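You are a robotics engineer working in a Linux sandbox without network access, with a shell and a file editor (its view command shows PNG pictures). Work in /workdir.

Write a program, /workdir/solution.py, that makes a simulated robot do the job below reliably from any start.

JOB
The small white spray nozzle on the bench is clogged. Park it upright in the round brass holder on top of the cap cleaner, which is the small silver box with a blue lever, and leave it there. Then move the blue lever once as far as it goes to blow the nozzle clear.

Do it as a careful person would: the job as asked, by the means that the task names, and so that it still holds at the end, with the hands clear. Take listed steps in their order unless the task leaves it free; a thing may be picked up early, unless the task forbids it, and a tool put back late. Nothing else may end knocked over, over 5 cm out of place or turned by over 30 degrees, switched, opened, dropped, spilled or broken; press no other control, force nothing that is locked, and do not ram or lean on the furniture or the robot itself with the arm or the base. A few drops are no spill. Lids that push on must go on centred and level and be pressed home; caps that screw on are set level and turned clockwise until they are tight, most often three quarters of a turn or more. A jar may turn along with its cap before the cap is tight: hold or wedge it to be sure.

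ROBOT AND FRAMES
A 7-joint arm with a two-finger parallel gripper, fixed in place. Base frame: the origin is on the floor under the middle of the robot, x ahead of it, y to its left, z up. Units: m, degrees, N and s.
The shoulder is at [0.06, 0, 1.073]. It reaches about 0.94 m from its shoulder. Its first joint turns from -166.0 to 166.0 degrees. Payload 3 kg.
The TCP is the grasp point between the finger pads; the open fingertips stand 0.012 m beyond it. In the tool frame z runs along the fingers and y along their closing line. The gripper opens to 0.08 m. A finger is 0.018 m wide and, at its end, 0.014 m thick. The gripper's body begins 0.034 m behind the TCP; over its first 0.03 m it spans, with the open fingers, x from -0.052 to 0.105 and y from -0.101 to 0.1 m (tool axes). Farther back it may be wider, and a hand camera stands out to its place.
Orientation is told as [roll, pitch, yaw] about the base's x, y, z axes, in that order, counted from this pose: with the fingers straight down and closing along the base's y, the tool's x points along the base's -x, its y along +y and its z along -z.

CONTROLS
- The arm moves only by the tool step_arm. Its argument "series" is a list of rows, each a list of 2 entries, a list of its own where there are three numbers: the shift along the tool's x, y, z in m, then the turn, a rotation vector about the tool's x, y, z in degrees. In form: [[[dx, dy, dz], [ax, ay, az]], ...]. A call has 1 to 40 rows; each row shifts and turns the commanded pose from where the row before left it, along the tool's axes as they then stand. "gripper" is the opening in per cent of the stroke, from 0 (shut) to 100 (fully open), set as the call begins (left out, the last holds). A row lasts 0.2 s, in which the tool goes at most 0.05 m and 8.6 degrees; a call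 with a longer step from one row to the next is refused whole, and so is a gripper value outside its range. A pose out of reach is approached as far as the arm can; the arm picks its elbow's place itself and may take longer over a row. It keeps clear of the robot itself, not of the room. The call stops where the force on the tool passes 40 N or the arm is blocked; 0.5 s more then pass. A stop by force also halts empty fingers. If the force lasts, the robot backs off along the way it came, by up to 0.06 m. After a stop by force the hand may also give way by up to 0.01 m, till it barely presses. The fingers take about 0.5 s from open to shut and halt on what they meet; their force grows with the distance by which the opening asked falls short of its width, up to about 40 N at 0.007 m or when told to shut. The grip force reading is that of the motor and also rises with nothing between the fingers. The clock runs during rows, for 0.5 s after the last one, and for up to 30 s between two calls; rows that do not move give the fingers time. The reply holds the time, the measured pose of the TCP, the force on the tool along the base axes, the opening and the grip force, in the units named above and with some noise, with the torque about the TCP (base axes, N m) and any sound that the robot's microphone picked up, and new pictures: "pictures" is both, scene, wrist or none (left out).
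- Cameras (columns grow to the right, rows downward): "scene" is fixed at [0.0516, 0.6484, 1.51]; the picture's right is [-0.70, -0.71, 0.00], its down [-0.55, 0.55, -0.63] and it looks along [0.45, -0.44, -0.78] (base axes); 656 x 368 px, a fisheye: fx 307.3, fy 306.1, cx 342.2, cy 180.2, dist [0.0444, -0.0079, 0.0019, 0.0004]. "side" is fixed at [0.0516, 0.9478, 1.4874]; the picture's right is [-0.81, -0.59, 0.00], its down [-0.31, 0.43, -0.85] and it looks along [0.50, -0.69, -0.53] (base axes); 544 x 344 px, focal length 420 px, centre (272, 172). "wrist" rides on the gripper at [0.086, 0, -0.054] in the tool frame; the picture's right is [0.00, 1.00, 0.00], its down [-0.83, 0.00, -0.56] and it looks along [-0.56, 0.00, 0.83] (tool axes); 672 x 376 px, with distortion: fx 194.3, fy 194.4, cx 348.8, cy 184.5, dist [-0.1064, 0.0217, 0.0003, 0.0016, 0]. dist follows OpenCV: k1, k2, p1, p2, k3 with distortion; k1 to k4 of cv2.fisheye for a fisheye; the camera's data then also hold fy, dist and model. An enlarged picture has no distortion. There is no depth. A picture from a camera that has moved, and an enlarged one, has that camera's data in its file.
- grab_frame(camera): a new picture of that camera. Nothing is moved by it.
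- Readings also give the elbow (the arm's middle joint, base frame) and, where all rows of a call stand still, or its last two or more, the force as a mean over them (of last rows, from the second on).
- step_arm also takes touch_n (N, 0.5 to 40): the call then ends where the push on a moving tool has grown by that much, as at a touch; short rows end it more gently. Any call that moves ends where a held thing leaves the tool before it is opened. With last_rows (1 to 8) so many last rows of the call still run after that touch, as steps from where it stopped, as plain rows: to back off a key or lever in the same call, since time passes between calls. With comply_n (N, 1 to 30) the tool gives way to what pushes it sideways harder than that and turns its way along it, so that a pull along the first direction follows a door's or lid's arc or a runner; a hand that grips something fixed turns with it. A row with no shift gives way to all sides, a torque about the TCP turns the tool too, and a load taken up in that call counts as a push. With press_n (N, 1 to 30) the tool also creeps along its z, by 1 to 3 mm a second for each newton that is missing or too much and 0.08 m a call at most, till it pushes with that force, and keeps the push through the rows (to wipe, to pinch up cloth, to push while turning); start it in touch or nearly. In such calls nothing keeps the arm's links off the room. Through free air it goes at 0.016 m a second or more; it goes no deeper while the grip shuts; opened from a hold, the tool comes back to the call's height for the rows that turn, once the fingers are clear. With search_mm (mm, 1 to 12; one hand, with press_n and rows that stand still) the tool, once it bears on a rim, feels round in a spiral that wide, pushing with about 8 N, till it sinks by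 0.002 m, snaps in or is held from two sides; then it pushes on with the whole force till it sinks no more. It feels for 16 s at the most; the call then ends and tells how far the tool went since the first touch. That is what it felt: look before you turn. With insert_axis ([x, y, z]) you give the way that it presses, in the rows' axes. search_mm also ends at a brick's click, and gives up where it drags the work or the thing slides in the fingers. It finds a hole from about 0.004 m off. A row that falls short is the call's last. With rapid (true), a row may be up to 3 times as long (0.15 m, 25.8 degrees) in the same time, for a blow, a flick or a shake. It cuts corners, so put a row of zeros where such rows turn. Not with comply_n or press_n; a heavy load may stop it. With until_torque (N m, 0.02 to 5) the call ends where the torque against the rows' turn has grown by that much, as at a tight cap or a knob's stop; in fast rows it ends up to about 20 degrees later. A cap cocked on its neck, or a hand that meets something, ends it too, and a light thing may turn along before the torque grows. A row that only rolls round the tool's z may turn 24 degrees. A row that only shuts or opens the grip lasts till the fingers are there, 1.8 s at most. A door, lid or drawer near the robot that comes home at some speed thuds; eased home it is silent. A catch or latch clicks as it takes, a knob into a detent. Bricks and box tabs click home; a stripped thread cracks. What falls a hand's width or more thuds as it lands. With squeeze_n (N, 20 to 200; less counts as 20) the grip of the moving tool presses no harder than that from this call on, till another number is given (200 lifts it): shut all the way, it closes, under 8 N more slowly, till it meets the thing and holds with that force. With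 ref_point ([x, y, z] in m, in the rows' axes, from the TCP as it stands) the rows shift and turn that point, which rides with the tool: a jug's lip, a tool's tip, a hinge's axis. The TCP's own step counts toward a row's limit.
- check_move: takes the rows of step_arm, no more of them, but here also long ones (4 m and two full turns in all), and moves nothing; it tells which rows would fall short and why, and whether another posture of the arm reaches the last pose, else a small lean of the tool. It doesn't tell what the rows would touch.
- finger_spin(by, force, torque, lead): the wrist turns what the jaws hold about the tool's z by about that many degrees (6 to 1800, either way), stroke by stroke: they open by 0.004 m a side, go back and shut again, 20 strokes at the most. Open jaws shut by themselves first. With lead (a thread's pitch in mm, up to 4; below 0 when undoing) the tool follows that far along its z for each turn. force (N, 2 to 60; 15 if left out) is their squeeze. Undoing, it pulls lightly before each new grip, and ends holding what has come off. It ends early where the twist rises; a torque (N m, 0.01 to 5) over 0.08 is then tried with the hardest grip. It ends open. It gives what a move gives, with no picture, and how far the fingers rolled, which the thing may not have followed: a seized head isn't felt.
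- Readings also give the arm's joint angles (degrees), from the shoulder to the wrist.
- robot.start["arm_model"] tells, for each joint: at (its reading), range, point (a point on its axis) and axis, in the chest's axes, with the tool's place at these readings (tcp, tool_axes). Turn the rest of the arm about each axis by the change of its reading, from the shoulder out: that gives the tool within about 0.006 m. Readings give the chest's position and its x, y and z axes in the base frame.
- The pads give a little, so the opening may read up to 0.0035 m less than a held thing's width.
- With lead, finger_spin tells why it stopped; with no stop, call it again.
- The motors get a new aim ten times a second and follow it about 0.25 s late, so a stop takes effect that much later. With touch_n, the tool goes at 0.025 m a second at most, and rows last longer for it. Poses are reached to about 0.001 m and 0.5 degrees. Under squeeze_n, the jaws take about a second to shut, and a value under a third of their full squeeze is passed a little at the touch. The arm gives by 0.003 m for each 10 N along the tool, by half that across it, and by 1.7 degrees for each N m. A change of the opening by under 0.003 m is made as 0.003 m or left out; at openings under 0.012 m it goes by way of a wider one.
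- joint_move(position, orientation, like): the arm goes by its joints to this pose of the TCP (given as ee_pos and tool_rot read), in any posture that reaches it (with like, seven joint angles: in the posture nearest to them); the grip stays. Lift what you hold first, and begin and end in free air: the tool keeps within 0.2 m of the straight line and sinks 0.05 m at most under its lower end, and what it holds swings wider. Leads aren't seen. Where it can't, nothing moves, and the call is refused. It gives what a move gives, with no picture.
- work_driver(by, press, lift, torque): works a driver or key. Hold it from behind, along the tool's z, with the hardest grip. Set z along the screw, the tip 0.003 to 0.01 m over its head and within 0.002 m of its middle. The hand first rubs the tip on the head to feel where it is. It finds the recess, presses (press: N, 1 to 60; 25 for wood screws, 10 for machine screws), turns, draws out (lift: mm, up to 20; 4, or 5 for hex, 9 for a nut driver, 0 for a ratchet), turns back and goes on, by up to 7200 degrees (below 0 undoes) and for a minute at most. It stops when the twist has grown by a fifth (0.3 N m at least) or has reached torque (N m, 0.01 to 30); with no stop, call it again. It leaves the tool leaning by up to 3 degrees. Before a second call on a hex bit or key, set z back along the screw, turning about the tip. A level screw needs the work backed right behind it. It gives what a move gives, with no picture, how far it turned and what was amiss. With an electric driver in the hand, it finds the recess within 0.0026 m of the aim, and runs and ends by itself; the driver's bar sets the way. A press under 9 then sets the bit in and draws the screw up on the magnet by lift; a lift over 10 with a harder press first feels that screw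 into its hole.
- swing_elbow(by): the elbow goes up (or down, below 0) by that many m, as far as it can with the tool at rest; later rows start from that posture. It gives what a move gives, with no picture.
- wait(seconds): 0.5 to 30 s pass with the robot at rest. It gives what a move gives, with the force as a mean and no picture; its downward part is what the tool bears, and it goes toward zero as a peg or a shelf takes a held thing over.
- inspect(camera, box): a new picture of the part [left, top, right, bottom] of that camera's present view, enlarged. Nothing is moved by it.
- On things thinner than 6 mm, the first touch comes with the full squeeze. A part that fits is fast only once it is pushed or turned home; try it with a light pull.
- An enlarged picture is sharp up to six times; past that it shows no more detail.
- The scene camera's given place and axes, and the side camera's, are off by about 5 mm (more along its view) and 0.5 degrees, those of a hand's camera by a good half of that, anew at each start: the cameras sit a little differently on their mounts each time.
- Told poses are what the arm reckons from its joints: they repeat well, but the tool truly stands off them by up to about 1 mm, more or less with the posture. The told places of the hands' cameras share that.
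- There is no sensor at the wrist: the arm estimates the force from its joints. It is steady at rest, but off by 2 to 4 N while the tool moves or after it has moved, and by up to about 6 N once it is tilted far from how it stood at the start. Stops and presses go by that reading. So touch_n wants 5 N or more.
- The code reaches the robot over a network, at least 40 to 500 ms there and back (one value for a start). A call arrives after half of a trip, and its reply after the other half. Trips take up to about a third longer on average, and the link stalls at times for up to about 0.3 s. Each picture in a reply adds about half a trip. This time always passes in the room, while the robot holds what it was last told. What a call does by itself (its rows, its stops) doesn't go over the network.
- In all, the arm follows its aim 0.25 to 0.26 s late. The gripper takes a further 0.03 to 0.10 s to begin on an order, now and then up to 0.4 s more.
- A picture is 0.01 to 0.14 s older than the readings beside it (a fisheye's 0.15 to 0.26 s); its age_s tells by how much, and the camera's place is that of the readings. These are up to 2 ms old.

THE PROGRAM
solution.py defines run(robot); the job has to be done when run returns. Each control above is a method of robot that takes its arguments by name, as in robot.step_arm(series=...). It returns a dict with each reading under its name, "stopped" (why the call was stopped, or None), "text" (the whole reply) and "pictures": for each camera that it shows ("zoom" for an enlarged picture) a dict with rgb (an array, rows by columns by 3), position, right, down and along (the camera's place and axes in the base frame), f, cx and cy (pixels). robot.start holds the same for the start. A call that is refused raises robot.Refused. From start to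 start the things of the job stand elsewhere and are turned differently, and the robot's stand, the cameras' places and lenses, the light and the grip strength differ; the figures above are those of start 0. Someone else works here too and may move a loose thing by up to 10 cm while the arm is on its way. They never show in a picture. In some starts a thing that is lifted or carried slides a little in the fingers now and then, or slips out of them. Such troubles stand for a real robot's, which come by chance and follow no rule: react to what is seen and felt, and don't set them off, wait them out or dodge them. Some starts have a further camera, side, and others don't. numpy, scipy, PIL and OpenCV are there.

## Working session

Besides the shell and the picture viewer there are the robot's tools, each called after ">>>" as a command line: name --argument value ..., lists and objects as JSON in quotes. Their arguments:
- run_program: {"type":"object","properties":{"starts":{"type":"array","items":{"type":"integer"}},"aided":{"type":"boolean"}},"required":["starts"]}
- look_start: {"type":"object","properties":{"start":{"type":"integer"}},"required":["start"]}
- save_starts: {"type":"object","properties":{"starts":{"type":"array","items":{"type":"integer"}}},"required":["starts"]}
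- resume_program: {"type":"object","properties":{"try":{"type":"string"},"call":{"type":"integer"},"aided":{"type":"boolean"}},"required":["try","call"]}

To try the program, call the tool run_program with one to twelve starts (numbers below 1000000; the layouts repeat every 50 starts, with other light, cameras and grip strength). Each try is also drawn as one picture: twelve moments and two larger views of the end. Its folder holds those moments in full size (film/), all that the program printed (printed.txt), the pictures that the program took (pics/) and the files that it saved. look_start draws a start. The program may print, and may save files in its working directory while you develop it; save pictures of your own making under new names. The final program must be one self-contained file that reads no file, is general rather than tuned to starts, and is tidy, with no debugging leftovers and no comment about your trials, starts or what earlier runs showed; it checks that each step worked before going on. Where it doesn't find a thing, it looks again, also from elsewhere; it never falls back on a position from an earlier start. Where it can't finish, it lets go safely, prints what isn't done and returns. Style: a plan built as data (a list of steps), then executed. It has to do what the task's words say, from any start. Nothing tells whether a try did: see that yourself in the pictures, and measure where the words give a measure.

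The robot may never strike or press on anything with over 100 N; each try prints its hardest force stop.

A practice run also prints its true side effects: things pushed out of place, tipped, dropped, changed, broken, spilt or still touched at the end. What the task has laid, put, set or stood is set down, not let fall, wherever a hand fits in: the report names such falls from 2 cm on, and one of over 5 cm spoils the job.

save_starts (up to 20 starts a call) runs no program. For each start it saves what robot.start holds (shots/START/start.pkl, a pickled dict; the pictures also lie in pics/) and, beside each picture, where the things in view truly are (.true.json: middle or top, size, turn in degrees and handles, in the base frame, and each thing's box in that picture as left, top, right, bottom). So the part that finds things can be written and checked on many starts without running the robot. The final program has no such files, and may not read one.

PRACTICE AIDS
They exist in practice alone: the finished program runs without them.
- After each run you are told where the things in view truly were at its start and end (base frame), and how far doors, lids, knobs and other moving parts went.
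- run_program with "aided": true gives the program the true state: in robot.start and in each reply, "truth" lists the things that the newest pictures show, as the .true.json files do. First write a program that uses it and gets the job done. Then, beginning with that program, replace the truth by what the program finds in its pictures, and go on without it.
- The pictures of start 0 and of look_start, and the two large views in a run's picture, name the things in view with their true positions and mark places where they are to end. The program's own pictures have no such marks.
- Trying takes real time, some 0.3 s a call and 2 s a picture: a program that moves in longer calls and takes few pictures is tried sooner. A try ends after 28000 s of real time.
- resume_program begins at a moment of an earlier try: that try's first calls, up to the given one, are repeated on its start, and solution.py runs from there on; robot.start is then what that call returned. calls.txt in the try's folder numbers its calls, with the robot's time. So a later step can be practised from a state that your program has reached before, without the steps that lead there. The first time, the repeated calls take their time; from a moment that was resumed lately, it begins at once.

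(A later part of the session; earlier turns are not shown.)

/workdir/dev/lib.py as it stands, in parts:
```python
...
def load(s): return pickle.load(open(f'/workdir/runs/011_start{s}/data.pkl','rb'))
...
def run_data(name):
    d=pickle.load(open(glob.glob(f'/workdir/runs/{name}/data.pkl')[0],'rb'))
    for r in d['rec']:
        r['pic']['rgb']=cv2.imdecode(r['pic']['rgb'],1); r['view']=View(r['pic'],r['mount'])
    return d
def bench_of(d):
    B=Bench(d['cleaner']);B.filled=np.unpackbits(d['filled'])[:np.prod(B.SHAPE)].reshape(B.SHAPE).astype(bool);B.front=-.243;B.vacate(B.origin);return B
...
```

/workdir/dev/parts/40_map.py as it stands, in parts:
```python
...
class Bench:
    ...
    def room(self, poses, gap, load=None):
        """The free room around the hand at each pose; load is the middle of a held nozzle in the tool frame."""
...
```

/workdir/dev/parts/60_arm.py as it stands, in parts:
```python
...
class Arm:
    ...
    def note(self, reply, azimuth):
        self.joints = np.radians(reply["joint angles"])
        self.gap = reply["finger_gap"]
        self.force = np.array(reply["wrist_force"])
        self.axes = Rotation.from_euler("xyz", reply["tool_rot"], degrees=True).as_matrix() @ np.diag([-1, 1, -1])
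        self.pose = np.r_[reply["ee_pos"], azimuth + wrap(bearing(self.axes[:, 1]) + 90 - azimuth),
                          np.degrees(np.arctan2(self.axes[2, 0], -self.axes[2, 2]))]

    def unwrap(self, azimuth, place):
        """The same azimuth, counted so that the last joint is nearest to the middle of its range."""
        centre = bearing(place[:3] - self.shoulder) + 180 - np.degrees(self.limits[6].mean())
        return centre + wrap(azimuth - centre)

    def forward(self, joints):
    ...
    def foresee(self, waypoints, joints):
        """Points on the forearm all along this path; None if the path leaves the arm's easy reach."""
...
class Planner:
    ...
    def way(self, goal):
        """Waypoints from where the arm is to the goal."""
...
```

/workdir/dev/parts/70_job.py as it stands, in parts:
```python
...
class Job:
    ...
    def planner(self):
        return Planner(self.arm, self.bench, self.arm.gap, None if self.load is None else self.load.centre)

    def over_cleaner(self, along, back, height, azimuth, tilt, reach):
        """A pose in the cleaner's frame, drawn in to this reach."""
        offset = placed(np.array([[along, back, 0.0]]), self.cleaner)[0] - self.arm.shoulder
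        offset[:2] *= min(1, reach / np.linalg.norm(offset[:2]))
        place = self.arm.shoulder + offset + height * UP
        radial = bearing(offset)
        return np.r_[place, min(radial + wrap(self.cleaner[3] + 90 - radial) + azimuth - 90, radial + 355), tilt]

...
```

View /tmp/m.png

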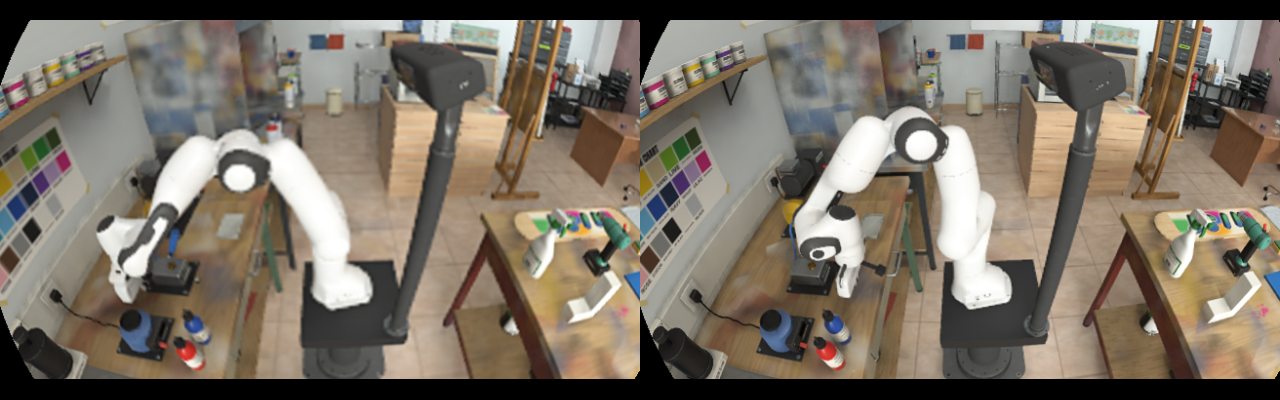

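```bash
cd /workdir/dev; cat >> lib.py <<'E'
class Fake:
    def __init__(s,n): s.start=pickle.load(open(f'/workdir/shots/{n%50}/start.pkl','rb'))
def job_of(name,n,ee,rot,q,gap=.026):
    d=run_data(name);j=Job(Fake(n));j.cleaner=d['cleaner'];j.rim=d['rim'];j.bench=bench_of(d)
    j.arm.note({'ee_pos':ee,'tool_rot':rot,'joint angles':q,'finger_gap':gap,'wrist_force':[0,0,0]},j.arm.unwrap(rot[2]+180,np.array(ee)));return j
E
grep -B3 "no free way" ../runs/013_start16/log.txt | grep call | cut -c1-200; python3 - <<'E'
from lib import *
j=job_of('013_start16',16,[0.3447, 0.4734, 1.0259],[0.1, -15.1, -15.1],[-7.2, 7.0, 71.3, 123.4, -26.7, 54.3, 94.6],0)
g=j.over_cleaner(0,-.17,.3,270,0,.6);print(j.arm.pose,g);p=j.planner();print(p.room(np.array([j.arm.pose,g])))
print(j.arm.forward(j.arm.joints)[0]); print(j.arm.foresee([j.arm.pose,g],j.arm.joints) is None)
print(p.way(g))
E
grep "call" ../runs/013_start16/log.txt | sed -n '24,50p' | cut -c1-170
```

```text
[ 153.8]    call 72 11 {} [0.0545, 0.5352, 1.1234] [0.0, 35.0, 59.9] F [0.7, -0.6, -1.4] gap 0.0799 [41.6, 25.5, 53.8, 87.0, 0.2, 106.1, 37.9] 
[ 170.8]    call 79 12 {} [0.0537, 0.5355, 1.1235] [-0.4, 34.9, 59.9] F [1.6, -1.3, -0.6] gap 0.0799 [32.5, 34.5, 69.6, 86.6, -8.3, 107.0, 45.4] 
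[ 190.3]    call 88 8 {} [0.0072, 0.4015, 1.1067] [-0.1, 0.3, 74.7] F [0.8, 0.6, -1.3] gap 0.0799 [-15.1, 50.2, 126.2, 137.2, -38.7, 81.0, 56.4] 
[  0.3447   0.4734   1.0259 164.9261 -15.1   ] [  0.2465   0.3479   1.1793 224.3581   0.    ]
[0.0403 0.1193]
[0.3438 0.4738 1.0262]
True
[  98.3]    call 51 4 {} [0.5987, 0.1483, 1.0758] [0.0, -15.1, 15.1] F [0.3, -0.2, -0.7] gap 0.0258 [15.9, -5.1, -0.5, 128.5, -0.2, 41.6, 0.4] 
[ 105.0]    call 53 25 {} [0.344, 0.661, 0.9664] [0.0, 18.1, -30.3] F [-1.0, -0.1, -1.3] gap 0.0258 [42.1, 38.7, 27.1, 83.9, 1.8, 59.2, 93.0] 
[ 112.0]    call 55 29 {} [0.3408, 0.6537, 0.9653] [0.1, -14.9, 135.1] F [-0.1, -0.4, -0.6] gap 0.0258 [25.4, 43.5, 49.3, 89.8, -21.3, 55.1, -59.3] 
[ 116.5]    call 57 14 {} [0.3346, 0.3945, 1.0062] [-0.3, 34.9, 164.8] F [0.9, 0.6, -2.3] gap 0.0258 [9.0, -13.5, 53.9, 142.2, -34.8, 43.3, -76.8] 
[ 120.8]    call 59 16 {} [0.3599, 0.3244, 0.9975] [0.1, -14.9, 75.0] F [-0.5, -0.9, -1.1] gap 0.0258 [12.0, -20.6, 35.4, 152.0, 33.1, 36.1, -53.6] 
[ 128.3]    call 61 25 {} [-0.0089, 0.4881, 0.9557] [0.1, 35.1, -165.0] F [2.1, -1.5, -1.4] gap 0.0258 [57.7, 5.0, 50.4, 134.6, -48.9, 56.3, -53.6] 
[ 132.6]    call 63 16 {} [0.0479, 0.4386, 0.9971] [-0.1, -15.0, 104.9] F [-0.4, 0.0, -0.1] gap 0.0258 [55.0, -22.5, 38.3, 153.7, 31.7, 33.1, -37.1] 
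[ 138.8]    call 65 21 {} [0.0314, 0.4977, 0.9097] [0.1, 44.8, -144.8] F [1.4, 0.2, -1.0] gap 0.0258 [51.7, 9.8, 50.4, 141.0, -82.4, 47.9, -46.8] 
[ 141.6]    call 67 8 {} [0.0026, 0.4681, 0.9546] [0.0, 35.3, -134.9] F [1.2, -0.5, -2.3] gap 0.0258 [52.7, -9.1, 47.9, 149.5, -56.1, 26.9, -74.8] 
[ 147.5]    call 69 24 {} [0.0211, 0.4765, 0.9614] [0.1, -14.9, 60.0] F [0.5, -0.8, -1.6] gap 0.0258 [33.4, -14.2, 64.8, 148.2, 8.2, 26.3, 31.8] 
[ 150.7]    call 71 7 {'gripper': 100.0} [0.0211, 0.4765, 0.9615] [0.1, -14.9, 60.0] F [0.5, -0.6, -1.6] gap 0.0799 [33.4, -14.2, 64.7, 148.2, 8.2, 26.3, 31.8] 
[ 153.8]    call 72 11 {} [0.0545, 0.5352, 1.1234] [0.0, 35.0, 59.9] F [0.7, -0.6, -1.4] gap 0.0799 [41.6, 25.5, 53.8, 87.0, 0.2, 106.1, 37.9] 
[ 159.0]    call 74 19 {} [-0.0099, 0.4974, 0.9536] [0.2, 35.1, -179.9] F [1.9, -0.2, -1.3] gap 0.0799 [38.2, 29.2, 76.0, 124.7, -60.0, 81.2, -34.8] 
[ 164.8]    call 76 23 {} [0.0203, 0.4761, 0.9617] [0.3, -14.9, 59.9] F [0.5, -1.5, -0.5] gap 0.0799 [-21.1, 13.6, 115.3, 146.1, -39.3, 33.1, 65.7] 
[ 167.5]    call 78 7 {'gripper': 100.0} [0.0203, 0.4761, 0.9617] [0.3, -14.9, 59.9] F [0.6, -1.6, -0.4] gap 0.0799 [-21.1, 13.6, 115.3, 146.1, -39.3, 33.1, 65.7] 
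[ 170.8]    call 79 12 {} [0.0537, 0.5355, 1.1235] [-0.4, 34.9, 59.9] F [1.6, -1.3, -0.6] gap 0.0799 [32.5, 34.5, 69.6, 86.6, -8.3, 107.0, 45.4] 
[ 176.0]    call 81 19 {} [-0.0101, 0.4972, 0.9533] [0.1, 34.9, -179.8] F [2.0, 0.2, -0.9] gap 0.0799 [34.0, 45.1, 85.0, 123.7, -70.4, 93.6, -30.0] 
[ 181.6]    call 83 22 {} [0.0208, 0.4772, 0.9621] [0.0, -15.1, 59.8] F [0.5, -0.7, -0.6] gap 0.0799 [-3.8, 32.8, 100.1, 143.1, -61.5, 47.8, 80.0] 
[ 184.4]    call 85 7 {'gripper': 100.0} [0.0209, 0.4771, 0.9622] [0.0, -15.1, 59.8] F [0.5, -0.7, -0.7] gap 0.0799 [-3.9, 32.8, 100.1, 143.1, -61.5, 47.8, 80.0] 
[ 187.5]    call 86 11 {} [0.054, 0.5353, 1.1238] [0.3, 34.8, 60.3] F [1.3, -0.8, -2.3] gap 0.0799 [27.7, 45.9, 82.4, 86.4, -17.9, 108.9, 53.7] 
[ 190.3]    call 88 8 {} [0.0072, 0.4015, 1.1067] [-0.1, 0.3, 74.7] F [0.8, 0.6, -1.3] gap 0.0799 [-15.1, 50.2, 126.2, 137.2, -38.7, 81.0, 56.4] 
[ 195.9]    call 90 19 {} [-0.01, 0.4972, 0.953] [-0.1, 35.1, -180.0] F [1.0, -1.1, -1.7] gap 0.0799 [34.0, 46.7, 85.6, 123.6, -71.6, 95.1, -29.4] 
[ 201.4]    call 92 22 {} [0.0204, 0.4767, 0.9622] [0.2, -15.2, 59.9] F [0.2, -0.4, -0.4] gap 0.0799 [-2.5, 37.5, 99.4, 142.8, -65.4, 51.4, 82.0] 
[ 204.1]    call 94 7 {'gripper': 100.0} [0.0203, 0.4767, 0.9622] [0.2, -15.1, 59.9] F [0.2, -0.4, -0.3] gap 0.0799 [-2.5, 37.5, 99.4, 142.8, -65.4, 51.4, 82.0] 
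[ 207.4]    call 95 12 {} [0.0539, 0.5357, 1.1228] [-0.1, 34.9, 60.4] F [1.6, 0.0, -0.8] gap 0.0799 [27.8, 49.2, 84.9, 85.8, -20.7, 110.3, 55.8] 
[ 210.2]    call 97 8 {} [0.0314, 0.3986, 1.108] [0.0, 0.0, 89.8] F [0.9, -0.2, -0.9] gap 0.0799 [-12.3, 59.0, 124.3, 137.2, -45.1, 87.1, 43.7] 
[ 213.8]    call 99 12 {} [-0.0635, 0.4719, 1.1051] [-0.5, 0.0, 15.2] F [1.5, -1.0, 0.0] gap 0.0799 [-5.0, 27.4, 117.7, 125.1, -25.4, 70.9, 109.5] Traceback (most recent call last):
  File "<stdin>", line 5, in <module>
  File "/workdir/dev/parts/60_arm.py", line 198, in way
    raise Trouble("there is no free way")
lib.Trouble: there is no free way
```

```bash
cd /workdir; ls; ls dev dev/parts; wc -l dev/parts/*; cat dev/build.sh; cat dev/sum.sh
```

```text
dev
pics
runs
shots
solution.py
start0
tab.py
dev:
base.py
build.sh
cal.pkl
kin.py
lib.py
m1.py
meas.py
mont.py
old_collect.py
parts
ref.py
runs
sum.sh
t_c.py
t_cal.py
t_cal2.py
t_dim.py
t_f.py
t_f2.py
t_m.py
t_n.py
t_o.py
t_ref.py
t_t.py
tab2.py

dev/parts:
00_head.py
10_core.py
20_calib.py
30_cleaner.py
40_map.py
50_nozzle.py
60_arm.py
70_job.py
80_plan.py
90_dev.py
    7 dev/parts/00_head.py
  180 dev/parts/10_core.py
   41 dev/parts/20_calib.py
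  107 dev/parts/30_cleaner.py
  187 dev/parts/40_map.py
  134 dev/parts/50_nozzle.py
  214 dev/parts/60_arm.py
  413 dev/parts/70_job.py
   47 dev/parts/80_plan.py
   95 dev/parts/90_dev.py
 1425 total
#!/bin/bash
cd /workdir/dev/parts
if [ "$1" = final ]; then cat [0-8]*.py > /workdir/solution.py; else cat [0-9]*.py > /workdir/solution.py; fi
python3 -c "import ast;ast.parse(open('/workdir/solution.py').read())" && wc -l /workdir/solution.py
#!/bin/bash
# usage: sum.sh RUN [pattern]
for d in /workdir/runs/$1_start*; do echo "== $d"; grep -E "${2:-^.{9}(!|=  (choose_grasp|examine|white_things))|wait F|Error}" $d/log.txt | sed 's/ cpu.*//; s/np.float64//g' | cut -c1-${3:-200}; done
```

```bash
cd /workdir; cat dev/parts/00_head* dev/parts/10_core* dev/parts/40_map*
```

```text
"""Park the clogged spray nozzle in the cap cleaner's holder and move the cleaner's lever once to its stop.

All is found with the hand camera: the cleaner by its plate, holder and lever, the room over the bench from
wide views, the nozzle by its outline and its red outlet. The steps are listed in PLAN at the end.
"""
from collections import namedtuple

import numpy as np
import cv2
from scipy import ndimage, optimize
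from scipy.spatial.transform import Rotation

UP = np.array([0.0, 0.0, 1.0])
STROKE = 0.08


class Trouble(Exception):
    """A step did not work; the plan may try again."""


# ---------------------------------------------------------------- geometry

def unit(v):
    return v / np.linalg.norm(v)


def heading(degrees):
    a = np.radians(degrees)
    return np.stack([np.cos(a), np.sin(a), 0 * a], -1)


def bearing(v):
    return float(np.degrees(np.arctan2(v[1], v[0])))


def wrap(degrees):
    return (degrees + 180) % 360 - 180


def ring(centre, axis, radius, count=24):
    a = unit(np.cross(axis, [0.37, 0.61, 0.7]))
    t = np.linspace(0, 2 * np.pi, count, endpoint=False)[:, None]
    return centre + radius * (np.cos(t) * a + np.sin(t) * np.cross(axis, a))


def lattice(*axes):
    return np.stack(np.meshgrid(*axes, indexing="ij"), -1).reshape(-1, len(axes)).astype(float)


# ---------------------------------------------------------------- pictures

CAMERA_EYE = np.array([0.086, 0.0, -0.054])
CAMERA_AXES = np.array([[0.0, 1.0, 0.0], [-0.827, 0.0, -0.562], [-0.562, 0.0, 0.827]])


class View:
    """A picture of the hand camera. The mount corrects the camera's told place: a shift (m) and a
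    turn about the TCP (degrees), both in the camera's axes."""

    def __init__(self, picture, mount=np.zeros(6)):
        self.picture = picture
        self.rgb = np.asarray(picture["rgb"], np.uint8)
        told = np.array([picture["right"], picture["down"], picture["along"]], float)
        self.tool = told.T @ CAMERA_AXES
        self.tcp = np.array(picture["position"], float) - self.tool @ CAMERA_EYE
        self.axes = Rotation.from_rotvec(mount[3:], degrees=True).as_matrix().T @ told
        self.eye = self.tcp + (CAMERA_AXES @ CAMERA_EYE + mount[:3]) @ self.axes
        self.focal = np.array([picture["f"], picture.get("fy", picture["f"])], float)
        self.centre = np.array([picture["cx"], picture["cy"]], float) - 0.5
        self.dist = picture.get("dist")
        self.size = np.array(self.rgb.shape[1::-1])

    def slopes(self, points):
        local = (points - self.eye) @ self.axes.T
        return local[..., :2] / np.maximum(local[..., 2:], 1e-6)

    def project(self, points):
        xy = np.clip(self.slopes(points), -50, 50)
        if self.dist is not None:
            k1, k2, p1, p2 = self.dist[:4]
            x, y = xy[..., 0], xy[..., 1]
            r = x * x + y * y
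            gain = 1 + k1 * r + k2 * r * r
            xy = np.stack([x * gain + 2 * p1 * x * y + p2 * (r + 2 * x * x),
                           y * gain + 2 * p2 * x * y + p1 * (r + 2 * y * y)], -1)
        return xy * self.focal + self.centre

    def rays(self, pixels):
        xy = (np.asarray(pixels, float).reshape(-1, 1, 2) - self.centre) / self.focal
        if self.dist is not None:
            xy = cv2.undistortPoints(xy, np.eye(3), np.array(self.dist, float))
        return np.c_[xy[:, 0], np.ones(len(xy))] @ self.axes

    def on_level(self, pixels, z):
        rays = self.rays(pixels)
        return self.eye + rays * ((z - self.eye[2]) / np.minimum(rays[:, 2:], -1e-3))

    def scale(self, point):
        """Pixels per metre at that point."""
        return self.focal[0] / max((point - self.eye) @ self.axes[2], 1e-3)

    def holds(self, pixels, border=0):
        return np.all((pixels >= border) & (pixels <= self.size - 1 - border), -1)

    def logs(self, blur):
        return np.log(cv2.GaussianBlur(self.rgb.astype(np.float32), (0, 0), blur) + 12)

    def without_hand(self, image):
        """The image with its border and the robot's own open hand masked out."""
        grid = lattice(range(self.size[1]), range(self.size[0]))[:, ::-1]
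        side, low = np.abs((grid[:, 0] - self.centre[0]) / self.focal[0]), (grid[:, 1] - self.centre[1]) / self.focal[1]
        hidden = ~self.holds(grid, 2) | (low > 0.66) | ((low > 0.24) & (side > 0.3) & (side < 0.42 + 0.8 * low))
        return np.where(hidden.reshape(*image.shape[:2], 1), np.nan, image).astype(np.float32)


def sample(image, pixels):
    flat = np.clip(pixels, -1e4, 1e4).astype(np.float32).reshape(-1, 2)
    rows = np.resize(flat, (len(flat) // 1024 + 1, 1024, 2))
    out = cv2.remap(image, rows, None, cv2.INTER_LINEAR, borderMode=cv2.BORDER_REPLICATE)
    return out.reshape(-1, *image.shape[2:])[:len(flat)].reshape(pixels.shape[:-1] + image.shape[2:])


def outline(pixels, count):
    """Evenly spread points and outward normals on the convex outline of these pixels."""
    hull = cv2.convexHull(pixels.astype(np.float32))[:, 0].astype(float)
    sides = np.roll(hull, -1, 0) - hull
    lengths = np.linalg.norm(sides, axis=1) + 1e-9
    ends = np.cumsum(lengths)
    at = (np.arange(count) + 0.5) / count * ends[-1]
    i = np.searchsorted(ends, at)
    along = sides[i] / lengths[i, None]
    return hull[i] + along * (at - ends[i] + lengths[i])[:, None], np.c_[along[:, 1], -along[:, 0]]


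def edge_strength(logs, points, normals, offsets, colour):
    """The step in colour across an outline, at offsets (pixels) along its normals."""
    at = points[:, None] + normals[:, None] * np.asarray(offsets, float)[None, :, None]
    step = sample(logs, at - 1.5 * normals[:, None]) - sample(logs, at + 1.5 * normals[:, None])
    return np.linalg.norm(step, axis=-1) / 3 ** 0.5 if colour is None else np.maximum(step @ colour, 0)


def fit_outlines(views, model, guess, leeway, reaches, faint=0.08):
    """Fit a model to the edges in the views.

    model(values, view) lists convex parts as (corners, colour, number of probes); colour weighs the
    channels that are stronger inside the part, None takes any edge. Each reach (m) is one round of
    searching. Returns the values and, for each view and part, the share of the outline that was found.
    """
    guess, leeway = np.array(guess, float), np.array(leeway, float)
    logs = [view.logs(1.0) for view in views]
    values = guess

    def probe(reach):
        found = []
        for view, image in zip(views, logs):
            found.append([])
            for corners, colour, count in model(values, view):
                scale = view.scale(corners.mean(0))
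                points, normals = outline(view.project(corners), count)
                span = max(reach * scale, 1.5)
                offsets = np.linspace(-span, span, 2 * int(2 * span) + 1)
                strength = edge_strength(image, points, normals, offsets, colour)
                peaks = (strength[:, 1:-1] >= strength[:, :-2]) & (strength[:, 1:-1] >= strength[:, 2:])
                strength, offsets = strength[:, 1:-1] * peaks, offsets[1:-1]
                best = np.argmax(strength / (strength + faint) * (1 - 0.5 * (offsets / span) ** 2), 1)
                seen = view.holds(points, 3)
                weight = np.clip(strength[np.arange(count), best] / faint - 0.5, 0, 1) * seen
                found[-1].append((normals, np.sum(points * normals, 1) + offsets[best], weight, scale, seen))
        return found

    for reach in reaches:
        found = probe(reach)

        def misfit(step):
            trial = guess + step * leeway
            out = [step]
            for view, parts in zip(views, found):
                for (corners, _, _), (normals, edge, weight, scale, _) in zip(model(trial, view), parts):
                    gap = ((view.project(corners) @ normals.T).max(0) - edge) / scale / (0.3 * reach)
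                    out.append(2 * weight * np.sign(gap) * np.sqrt(np.log1p(gap ** 2)))
            return np.concatenate(out)

        step = optimize.least_squares(misfit, (values - guess) / leeway, diff_step=None, max_nfev=12).x
        values = guess + step * leeway
    shares = [[weight.sum() / max(seen.sum(), len(seen) / 3) for _, _, weight, _, seen in parts]
              for parts in probe(reaches[-1] * 0.6)]
    return values, shares


# ---------------------------------------------------------------- the hand's shape
# A pose is (x, y, z, azimuth, tilt): the fingers close level, and lean from straight down toward the
# azimuth, with the camera on that side. The azimuth is not wrapped, as the last joint has stops.

def tool_axes(poses):
    ahead, tilt = heading(poses[..., 3]), np.radians(poses[..., 4:5])
    x, z = ahead * np.cos(tilt) + UP * np.sin(tilt), ahead * np.sin(tilt) - UP * np.cos(tilt)
    return np.stack([x, np.cross(z, x), z], -1)


def shifted(pose, shift):
    return pose + np.r_[shift, 0, 0]


def spread(waypoints, step, turn=8.0):
    """Poses along straight lines through the waypoints, at most step (m) and turn (degrees) apart."""
    poses = [waypoints[0]]
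    for a, b in zip(waypoints, waypoints[1:]):
        count = max(np.linalg.norm((b - a)[:3]) / step, np.linalg.norm((b - a)[3:]) / turn)
        poses += list(np.linspace(a, b, int(np.ceil(count)) + 1)[1:])
    return np.array(poses)


def fingertip_drop(tilt):
    """How far the lowest corner of the fingers hangs under the TCP."""
    sin, cos = np.abs(np.sin(np.radians(tilt))), np.cos(np.radians(tilt))
    return np.maximum(0.009 * sin + 0.0095 * cos, 0.0065 * sin + 0.012 * cos)


def hand_balls(gap):
    """Balls that fill the hand, in the tool frame: middles, radii and how much room each wants."""
    def both(*offsets):
        return [side * (gap / 2 + offset) for side in (-1, 1) for offset in offsets]

    parts = [(lattice((-0.006, 0.006), both(0.003, 0.0105), (-0.003, 0.0085)), 0.003, 0.25),
             (lattice((-0.005, 0.005), both(0.011), (-0.012,)), 0.0065, 0.5),
             (lattice((-0.005, 0.005), both(0.008, 0.019), (-0.026,)), 0.007, 0.5),
             (lattice((-0.009, 0.009), np.linspace(-0.09, 0.09, 11), (-0.046,)), 0.012, 1),
             (lattice((0,), np.linspace(-0.078, 0.078, 7), (-0.072,)), 0.027, 1),
             (lattice((-0.045,), (-0.012, 0.012), (-0.055, -0.074)), 0.011, 1),
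             (lattice((0.085, 0.098), (-0.006, 0.006), (-0.058, -0.073)), 0.012, 1),
             (np.array([(0.04, 0, -0.09), (0.063, 0, -0.08)]), 0.018, 1),
             (lattice((0,), (0,), np.linspace(-0.125, -0.265, 5)), 0.048, 1)]
    return (np.vstack([middles for middles, _, _ in parts]),
            *(np.concatenate([np.full(len(part[0]), part[i]) for part in parts]) for i in (1, 2)))


# ---------------------------------------------------------------- the bench and what stands on it

CELL = 0.005
TONES = np.array([BRIGHT, YELLOW, [1.0, -1.0, 0.0]], np.float32).T


def middle(stack):
    """The median along the first axis, leaving out masked values."""
    ordered = np.sort(stack, 0)
    count = np.isfinite(stack).sum(0, keepdims=True)
    return (np.take_along_axis(ordered, np.maximum(count - 1, 0) // 2, 0)[0]
            + np.take_along_axis(ordered, np.minimum(count // 2, len(stack) - 1), 0)[0]) / 2


def between(values, low, high):
    return np.all((values > low) & (values < high), -1)


def cleaner_distance(points):
    """Distances from points of the cleaner's frame to the cleaner."""
    boxes = [PLATE, HOUSING, GUARD, ((-0.011, -0.011, 0.06), (0.011, 0.011, CUP_RIM))]
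    rods = [(PIVOT, PIVOT + 0.05 * lever_line(LEVER_REST), 0.007),
            (*(PIVOT + r * lever_line(LEVER_REST) for r in (GRIP_SPAN[0] + 0.007, GRIP_SPAN[1] - 0.007)), 0.0145)]
    distances = [np.linalg.norm(points - np.clip(points, low, high), axis=-1) for low, high in boxes]
    hub = points - PIVOT
    distances.append(np.hypot(np.maximum(np.hypot(hub[..., 1], hub[..., 2]) - 0.015, 0),
                              np.maximum(np.abs(hub[..., 0] + 0.004) - 0.016, 0)))
    for a, b, radius in rods:
        along = np.clip((points - a) @ (b - a) / ((b - a) @ (b - a)), 0, 1)
        distances.append(np.linalg.norm(points - a - along[..., None] * (b - a), axis=-1) - radius)
    return np.min(distances, 0)


class Bench:
    """The room over the bench, in the cleaner's frame, as wide views from many places show it."""

    LOW = np.array([-0.75, -0.45, 0.0])
    SHAPE = (300, 170, 54)

    def __init__(self, pose):
        self.origin, self.yaw = pose[:3], pose[3]
        self.axes = np.array([heading(self.yaw), heading(self.yaw + 90), UP])
        self.cells = self.LOW + CELL * lattice(range(self.SHAPE[0]), range(self.SHAPE[1]), [0]).reshape(
            *self.SHAPE[:2], 3)
        self.to_cleaner = np.dstack([cleaner_distance(self.cells + (k + 0.5) * CELL * UP) for k in range(self.SHAPE[2])])
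        self.front = self.bare = self.filled = self.distances = None

    def world(self, local):
        return self.origin + np.asarray(local) @ self.axes

    def local(self, points):
        return (points - self.origin) @ self.axes.T

    def measure(self, views):
        """Map what stands here: all from the bench up that no view sees the bench top through, and
        all of a strong colour that the views agree on."""
        images = [view.without_hand(view.logs(0.7) @ TONES) for view in views]

        def level(height):
            points = self.world(self.cells + height * UP)
            return np.array([sample(image, view.project(points)) for view, image in zip(views, images)])

        tops = level(0.0)
        near = between(self.cells[..., :2], (-0.3, -0.2), (0.3, 0.2))
        gains = np.nan_to_num(middle((tops - middle(tops))[:, near].swapaxes(0, 1)))
        gains += middle(middle(tops - gains[:, None, None])[near])
        images = [image - gain for image, gain in zip(images, gains)]
        tops = level(0.0)
        steps = np.minimum(np.abs(tops[:, :, 2:] - tops[:, :, :-2]) @ (1, 2, 2), 0.5)
        edge = np.nanmean(middle(steps)[np.abs(self.cells[:, 0, 0]) < 0.4], 0)
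        self.front = self.cells[0, 1 + np.nanargmax(edge * (self.cells[0, 1:-1, 1] < -0.2)), 1]
        wooden = between(tops, (-0.5, -0.05, -0.06), (0.3, 0.25, 0.2))
        bare = self.bare_parts(tops)
        self.bare = (bare.sum(0) >= 2) & (self.cells[..., 1] > self.front)
        masks = np.stack([bare, bare | ndimage.binary_opening(wooden, np.ones((1, 2, 2)))], -1).astype(np.float32)

        through = np.zeros((2, *self.SHAPE), np.uint8)
        solid = np.zeros(self.SHAPE, bool)
        for k in range(self.SHAPE[2]):
            for view, mask in zip(views, masks):
                eye = (self.local(view.eye) - self.LOW) / CELL
                grow = eye[2] / max(eye[2] - k - 0.5, 0.1)
                warp = np.array([[grow, 0, eye[1] * (1 - grow)], [0, grow, eye[0] * (1 - grow)]])
                through[..., k] += np.moveaxis(cv2.warpAffine(
                    mask, warp, self.SHAPE[1::-1], flags=cv2.INTER_LINEAR | cv2.WARP_INVERSE_MAP), -1, 0) > 0.9
            tones = level((k + 0.5) * CELL)
            usual, seen = middle(tones), np.isfinite(tones[..., 0]).sum(0)
            alike = between(np.abs(tones - usual), -1, (0.45, 0.3, 0.2)).sum(0)
            strong = ~between(usual, (-0.6, -0.45, -0.2), (9, 0.45, 0.5))
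            solid[..., k] = (through[0, ..., k] == 0) & strong & (alike >= np.maximum(4, 0.7 * seen))

        labels, _ = ndimage.label(solid, np.ones((3, 3, 3)))
        solid &= np.bincount(labels.ravel())[labels] >= 12
        solid[..., 10:] = ndimage.binary_dilation(solid, [[[1, 1, 1, 1, 1]]])[..., 10:]
        for k in range(self.SHAPE[2] - 2, -1, -1):
            solid[..., k] |= solid[..., k + 1] & (through[0, ..., k] <= 0.25 * len(views))
        unseen = np.cumprod(through[1] == 0, 2, dtype=bool)
        self.filled = solid | (unseen & unseen[..., 1:2])
        self.filled[self.cells[..., 1] < self.front + 0.015] = False
        self.filled[between(self.cells[..., :2], np.subtract(PLATE[0][:2], 0.018), np.add(PLATE[1][:2], (0.018, 0.008)))] = False
        labels, _ = ndimage.label(self.filled, np.ones((3, 3, 3)))
        self.filled &= np.isin(labels, labels[..., :8])
        self.vacate(self.origin)

    def bare_parts(self, tops):
        """For each view, the cells at which it shows the bare bench top, paint stains included."""
        tops[~between(tops, (-0.7, -0.3, -0.2), (0.5, 0.35, 0.4))] = np.nan
        tops[(tops[..., 0] > 0.1) & (tops[..., 1] < -0.2)] = np.nan
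        usual = middle(tops)
        alike = between(np.abs(tops - usual), -1, (0.13, 0.06, 0.045))
        steady = alike.sum(0) >= np.maximum(2, 0.5 * np.isfinite(tops[..., 0]).sum(0))
        wood = ndimage.binary_opening(steady & (usual[..., 1] > -0.06), np.ones((3, 3)))
        stained = ndimage.distance_transform_edt(~wood) * CELL < 0.05
        return ndimage.binary_opening(alike & steady & stained, np.ones((1, 2, 2)))

    def vacate(self, place):
        """Take the nozzle at this place out of the map."""
        self.filled[np.linalg.norm((self.cells - self.local(place))[..., :2], axis=-1) < 0.015, :8] = False
        self.distances = np.minimum(ndimage.distance_transform_edt(~self.filled) * CELL, self.to_cleaner)

    def distance(self, points):
        """How far these points are from the cleaner and all else that stands on the bench."""
        index = (self.local(points) - self.LOW) / CELL - (0, 0, 0.5)
        return ndimage.map_coordinates(self.distances, np.moveaxis(index, -1, 0), order=1, mode="nearest")

    def room(self, poses, gap, load=None):
        """The free room around the hand at each pose; load is the middle of a held nozzle in the tool frame."""
        middles, radii, wants = hand_balls(gap)
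        if load is not None:
            middles, radii, wants = np.vstack([middles, load]), np.r_[radii, 0.009], np.r_[wants, 0.4]
        points = poses[..., None, :3] + middles @ tool_axes(poses).swapaxes(-1, -2)
        over = np.where(wants == 1, 2 * (points[..., 2] - self.origin[2] - radii), 1)
        return np.minimum((self.distance(points) - radii) / wants, over).min(-1)

    def in_sight(self, eyes, place):
        """Whether nothing stands between each eye and the place."""
        rays = (eyes - place) / np.linalg.norm(eyes - place, axis=-1, keepdims=True)
        return self.distance(place + rays[:, None] * np.linspace(0.03, 0.22, 24)[:, None]).min(1) > 0.007
```

```bash
cd /workdir; cat dev/parts/60_arm*
```

```text
# ---------------------------------------------------------------- the arm

STILL = [[0, 0, 0], [0, 0, 0]]


class Arm:
    """Moves the tool through poses, foresees the joints on the way, and takes pictures."""

    def __init__(self, robot):
        self.robot = robot
        model = robot.start["arm_model"]
        chest, axes = np.array(robot.start["chest position"]), np.array(robot.start["chest axes"])
        self.rest, self.limits = np.radians(model["at"]), np.radians(model["range"])
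        self.pivots, self.axles = chest + model["point"] @ axes, np.array([unit(a) for a in model["axis"] @ axes])
        self.rest_tcp, self.rest_axes = chest + model["tcp"] @ axes, (model["tool_axes"] @ axes).T
        self.shoulder = self.pivots[1]
        self.mount = np.zeros(6)
        self.trail = []
        self.note(robot.start, self.unwrap(180.0, self.rest_tcp))
        self.home, self.home_joints = self.pose, self.joints

    def note(self, reply, azimuth):
        self.joints = np.radians(reply["joint angles"])
        self.gap = reply["finger_gap"]
        self.force = np.array(reply["wrist_force"])
        self.axes = Rotation.from_euler("xyz", reply["tool_rot"], degrees=True).as_matrix() @ np.diag([-1, 1, -1])
        self.pose = np.r_[reply["ee_pos"], azimuth + wrap(bearing(self.axes[:, 1]) + 90 - azimuth),
                          np.degrees(np.arctan2(self.axes[2, 0], -self.axes[2, 2]))]

    def unwrap(self, azimuth, place):
        """The same azimuth, counted so that the last joint is nearest to the middle of its range."""
        centre = bearing(place[:3] - self.shoulder) + 180 - np.degrees(self.limits[6].mean())
        return centre + wrap(azimuth - centre)

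    def forward(self, joints):
        turn, shift, pivots, axles = np.eye(3), np.zeros(3), [], []
        turns = Rotation.from_rotvec(self.axles * (joints - self.rest)[:, None]).as_matrix()
        for pivot, axle, own in zip(self.pivots, self.axles, turns):
            pivots.append(turn @ pivot + shift)
            axles.append(turn @ axle)
            turn, shift = turn @ own, shift + turn @ (pivot - own @ pivot)
        return turn @ self.rest_tcp + shift, turn @ self.rest_axes, np.array(pivots), np.array(axles)

    def foresee(self, waypoints, joints):
        """Points on the forearm all along this path; None if the path leaves the arm's easy reach."""
        poses, links = spread(waypoints, 0.04), []
        low, high = self.limits[:, 0] + np.radians(6), self.limits[:, 1] - np.radians(6)
        low[[3, 5]] = np.radians((34, 14))
        low, high = np.minimum(low, joints - 0.03), np.maximum(high, joints + 0.03)
        for pose, axes in zip(poses, tool_axes(poses)):
            for _ in range(2):
                tcp, now, pivots, axles = self.forward(joints)
                miss = np.r_[pose[:3] - tcp, Rotation.from_matrix(axes @ now.T).as_rotvec()]
                jacobian = np.vstack([np.cross(axles, tcp - pivots).T, axles.T])
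                joints = joints + jacobian.T @ np.linalg.solve(jacobian @ jacobian.T + 1e-4 * np.eye(6), miss)
            if np.linalg.norm(miss[:3]) > 0.008 or not between(joints, low, high):
                return None
            links.append(np.linspace(pivots[5], pivots[3], 5))
        return np.array(links)

    def neutral(self, pose):
        """A pose in the middle of the arm's reach, on the way to this one."""
        return np.r_[self.shoulder + 0.42 * heading(bearing(pose[:3] - self.shoulder)) + 0.12 * UP, pose[3], 0]

    def reaches(self, poses, bench):
        """Whether the arm can get to the first pose and go through the rest, its forearm clear at the end."""
        links = self.foresee([self.home, self.neutral(poses[0]), *poses], self.home_joints)
        return links is not None and bench.distance(links[-1]).min() > 0.06

    def follow(self, waypoints, step=0.04, **options):
        """Go through the waypoints and come to rest. Returns why the arm stopped short, or None."""
        poses = spread([self.pose, *waypoints], step)[1:]
        for first in range(0, len(poses), 38):
            part = poses[first:first + 38]
            rows, place, axes = [], self.pose[:3], self.axes
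            for pose, goal in zip(part, tool_axes(part)):
                rows.append([((pose[:3] - place) @ axes).tolist(),
                             Rotation.from_matrix(axes.T @ goal).as_rotvec(degrees=True).tolist()])
                place, axes = pose[:3], goal
            passed = np.vstack([self.pose, part])
            reply = self.robot.step_arm(series=rows + [STILL] * 2, pictures="none", **options)
            axes = Rotation.from_euler("xyz", reply["tool_rot"], degrees=True).as_matrix() @ np.diag([-1, 1, -1])
            reached = int(np.argmin(np.linalg.norm(passed[:, :3] - reply["ee_pos"], axis=1)
                                    + 0.1 * np.linalg.norm(tool_axes(passed) - axes, axis=(1, 2))))
            self.note(reply, passed[reached, 3])
            self.trail += list(passed[:reached])
            if reply["stopped"]:
                return reply["stopped"]
        return None

    def go(self, waypoints, step=0.04, **options):
        stopped = self.follow(waypoints, step, **options)
        if stopped:
            raise Trouble(f"the arm was stopped ({stopped})")
        if effort(self.pose - waypoints[-1]) > 0.012:
            raise Trouble("the arm fell short of its aim")

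    def settle(self, pose):
        """Go the last few millimetres to a pose."""
        for _ in range(3):
            if np.linalg.norm(self.pose[:3] - pose[:3]) > 0.0005:
                self.go([pose], 0.004)

    def back_off(self, length):
        """Go back by this much along the way that the arm came."""
        way = []
        while self.trail and effort(self.pose - (way or [self.pose])[-1]) < length:
            way.append(self.trail.pop())
        trail, self.trail = self.trail, []
        self.follow(way, 0.01)
        self.trail = trail

    def grip(self, gap, **options):
        reply = self.robot.step_arm(series=[STILL] * 7, gripper=100 * gap / STROKE, pictures="none", **options)
        self.note(reply, self.pose[3])

    def wide(self):
        return View(self.robot.grab_frame(camera="wrist")["pictures"]["wrist"], self.mount)

    def close(self, place, width):
        """An enlarged view that is about width (m) high at this place."""
        lens = View(dict(self.robot.start["pictures"]["wrist"], position=self.pose[:3] + self.axes @ CAMERA_EYE,
                         **dict(zip(("right", "down", "along"), CAMERA_AXES @ self.axes.T))), self.mount)
        half = np.clip(0.5 * width * lens.scale(place), 32, 150) * lens.size / lens.size[1]
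        pixel = np.clip(lens.project(place), half + 1, lens.size - half - 1)
        box = [int(v) for v in (*(pixel - half), *(pixel + half))]
        return View(self.robot.inspect(camera="wrist", box=box)["pictures"]["zoom"], self.mount)


# ---------------------------------------------------------------- ways over the bench

EXITS = np.vstack([UP, *(heading(np.arange(0, 360, 30)) * np.cos(a) + UP * np.sin(a) for a in np.radians((18, 42, 66)))])
EXITS = np.pad(np.vstack([length * EXITS for length in (0.03, 0.07, 0.13)]), ((0, 0), (0, 2)))


def effort(change):
    """About how far the parts of the hand move (m) in this change of pose."""
    return np.linalg.norm(change * (1, 1, 1, 0.0015, 0.002), axis=-1)


def strain(room):
    """By how many times a way with so little room counts as longer."""
    return 3 * (np.maximum(0.025 - room, 0) / 0.01) ** 2 + 8000 * np.maximum(0.002 - room, 0)


class Planner:
    """Finds ways for the hand with this opening, low ones where it carries a load."""

    def __init__(self, arm, bench, gap, load=None):
        self.arm, self.bench, self.gap, self.load = arm, bench, gap, load
        self.random = np.random.default_rng(len(arm.trail))

    def room(self, poses):
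        return self.bench.room(poses, self.gap, self.load)

    def rate(self, paths, count=10):
        """The cost of each path of waypoints, and the least room on it."""
        legs = np.diff(paths, axis=1)
        poses = paths[:, :-1, None] + legs[:, :, None] * np.linspace(0.5 / count, 1, count)[:, None]
        room, local = self.room(poses), self.bench.local(poses[..., :3])
        stretch = np.linalg.norm(poses[..., :3] - 0.21 * tool_axes(poses)[..., 2] - self.arm.shoulder, axis=-1)
        ends = stretch[:, [0, -1], [0, -1]].max(1)[:, None, None]
        price = 1 + strain(room) + 200 * (np.maximum(stretch - np.maximum(ends, 0.7), 0) + np.maximum(0.3 - stretch, 0))
        price += 400 * np.maximum(0.04 - local[..., 2], 0)
        if self.load is not None:
            price += 25 * local[..., 2] + 40 * np.maximum(self.bench.front + 0.09 - local[..., 1], 0)
        return (price.mean(2) * effort(legs)).sum(1), room.min((1, 2))

    def exits(self, pose):
        """Poses to which the hand can back out of this one, the best first, and the least room on the way to each."""
        costs, rooms = self.rate(np.stack(np.broadcast_arrays(pose, pose + EXITS), 1), 8)
        order = np.argsort(costs + 0.08 * strain(self.room(pose + EXITS)))
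        return pose + EXITS[order], rooms[order]

    def way(self, goal):
        """Waypoints from where the arm is to the goal."""
        start, paths = self.arm.pose, []
        floor = min(*self.room(np.array([start, goal])), 0.006) - 0.006
        for first, last in [(start, goal), *zip(self.exits(start)[0][:3], self.exits(goal)[0][:3])]:
            for height in (0, 0.07, 0.12, 0.18, 0.25, 0.32):
                tops = np.array([first, last])
                tops[:, 2] = np.maximum(tops[:, 2], self.bench.origin[2] + height)
                centre = tops.mean(0)
                for via in (centre, (centre + self.arm.neutral(centre)) / 2):
                    paths.append([start, first, tops[0], via, tops[1], last, goal])
        paths = np.array(paths)
        costs, rooms = self.rate(paths)
        for size in np.geomspace(0.08, 0.008, 14):
            moved = self.random.random((24, 7, 1)) < np.r_[0, [0.4] * 5, 0][:, None]
            trials = paths[np.argmin(costs)] + moved * size * self.random.normal(0, (1, 1, 1, 400, 150), (24, 1, 5))
            paths, costs, rooms = (np.concatenate(pair) for pair in zip((paths, costs, rooms), (trials, *self.rate(trials))))
        order = np.argsort(costs)
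        for i in [*order[:60:12], *order[order < 48]]:
            if rooms[i] >= floor and self.arm.foresee(paths[i], self.arm.joints) is not None:
                return paths[i]
        raise Trouble("there is no free way")

    def travel(self, goal):
        """Go to the goal: briskly in the open, slowly and ready to stop at a touch where it is tight."""
        way = self.way(goal)
        legs = [spread(leg, 0.01, 4) for leg in zip(way, way[1:])]
        tight = np.array([self.room(leg).min() < 0.011 for leg in legs])
        for run in np.split(np.arange(len(legs)), 1 + np.flatnonzero(np.diff(tight))):
            if tight[run[0]]:
                stopped = self.arm.follow(way[run + 1], 0.005, touch_n=9)
            else:
                stopped = self.arm.follow(way[run + 1], 0.03 if self.load is None else 0.02)
            if stopped:
                self.arm.back_off(0.02)
                raise Trouble(f"the arm was stopped ({stopped})")
        if effort(self.arm.pose - goal) > 0.012:
            raise Trouble("the arm fell short of its aim")
```

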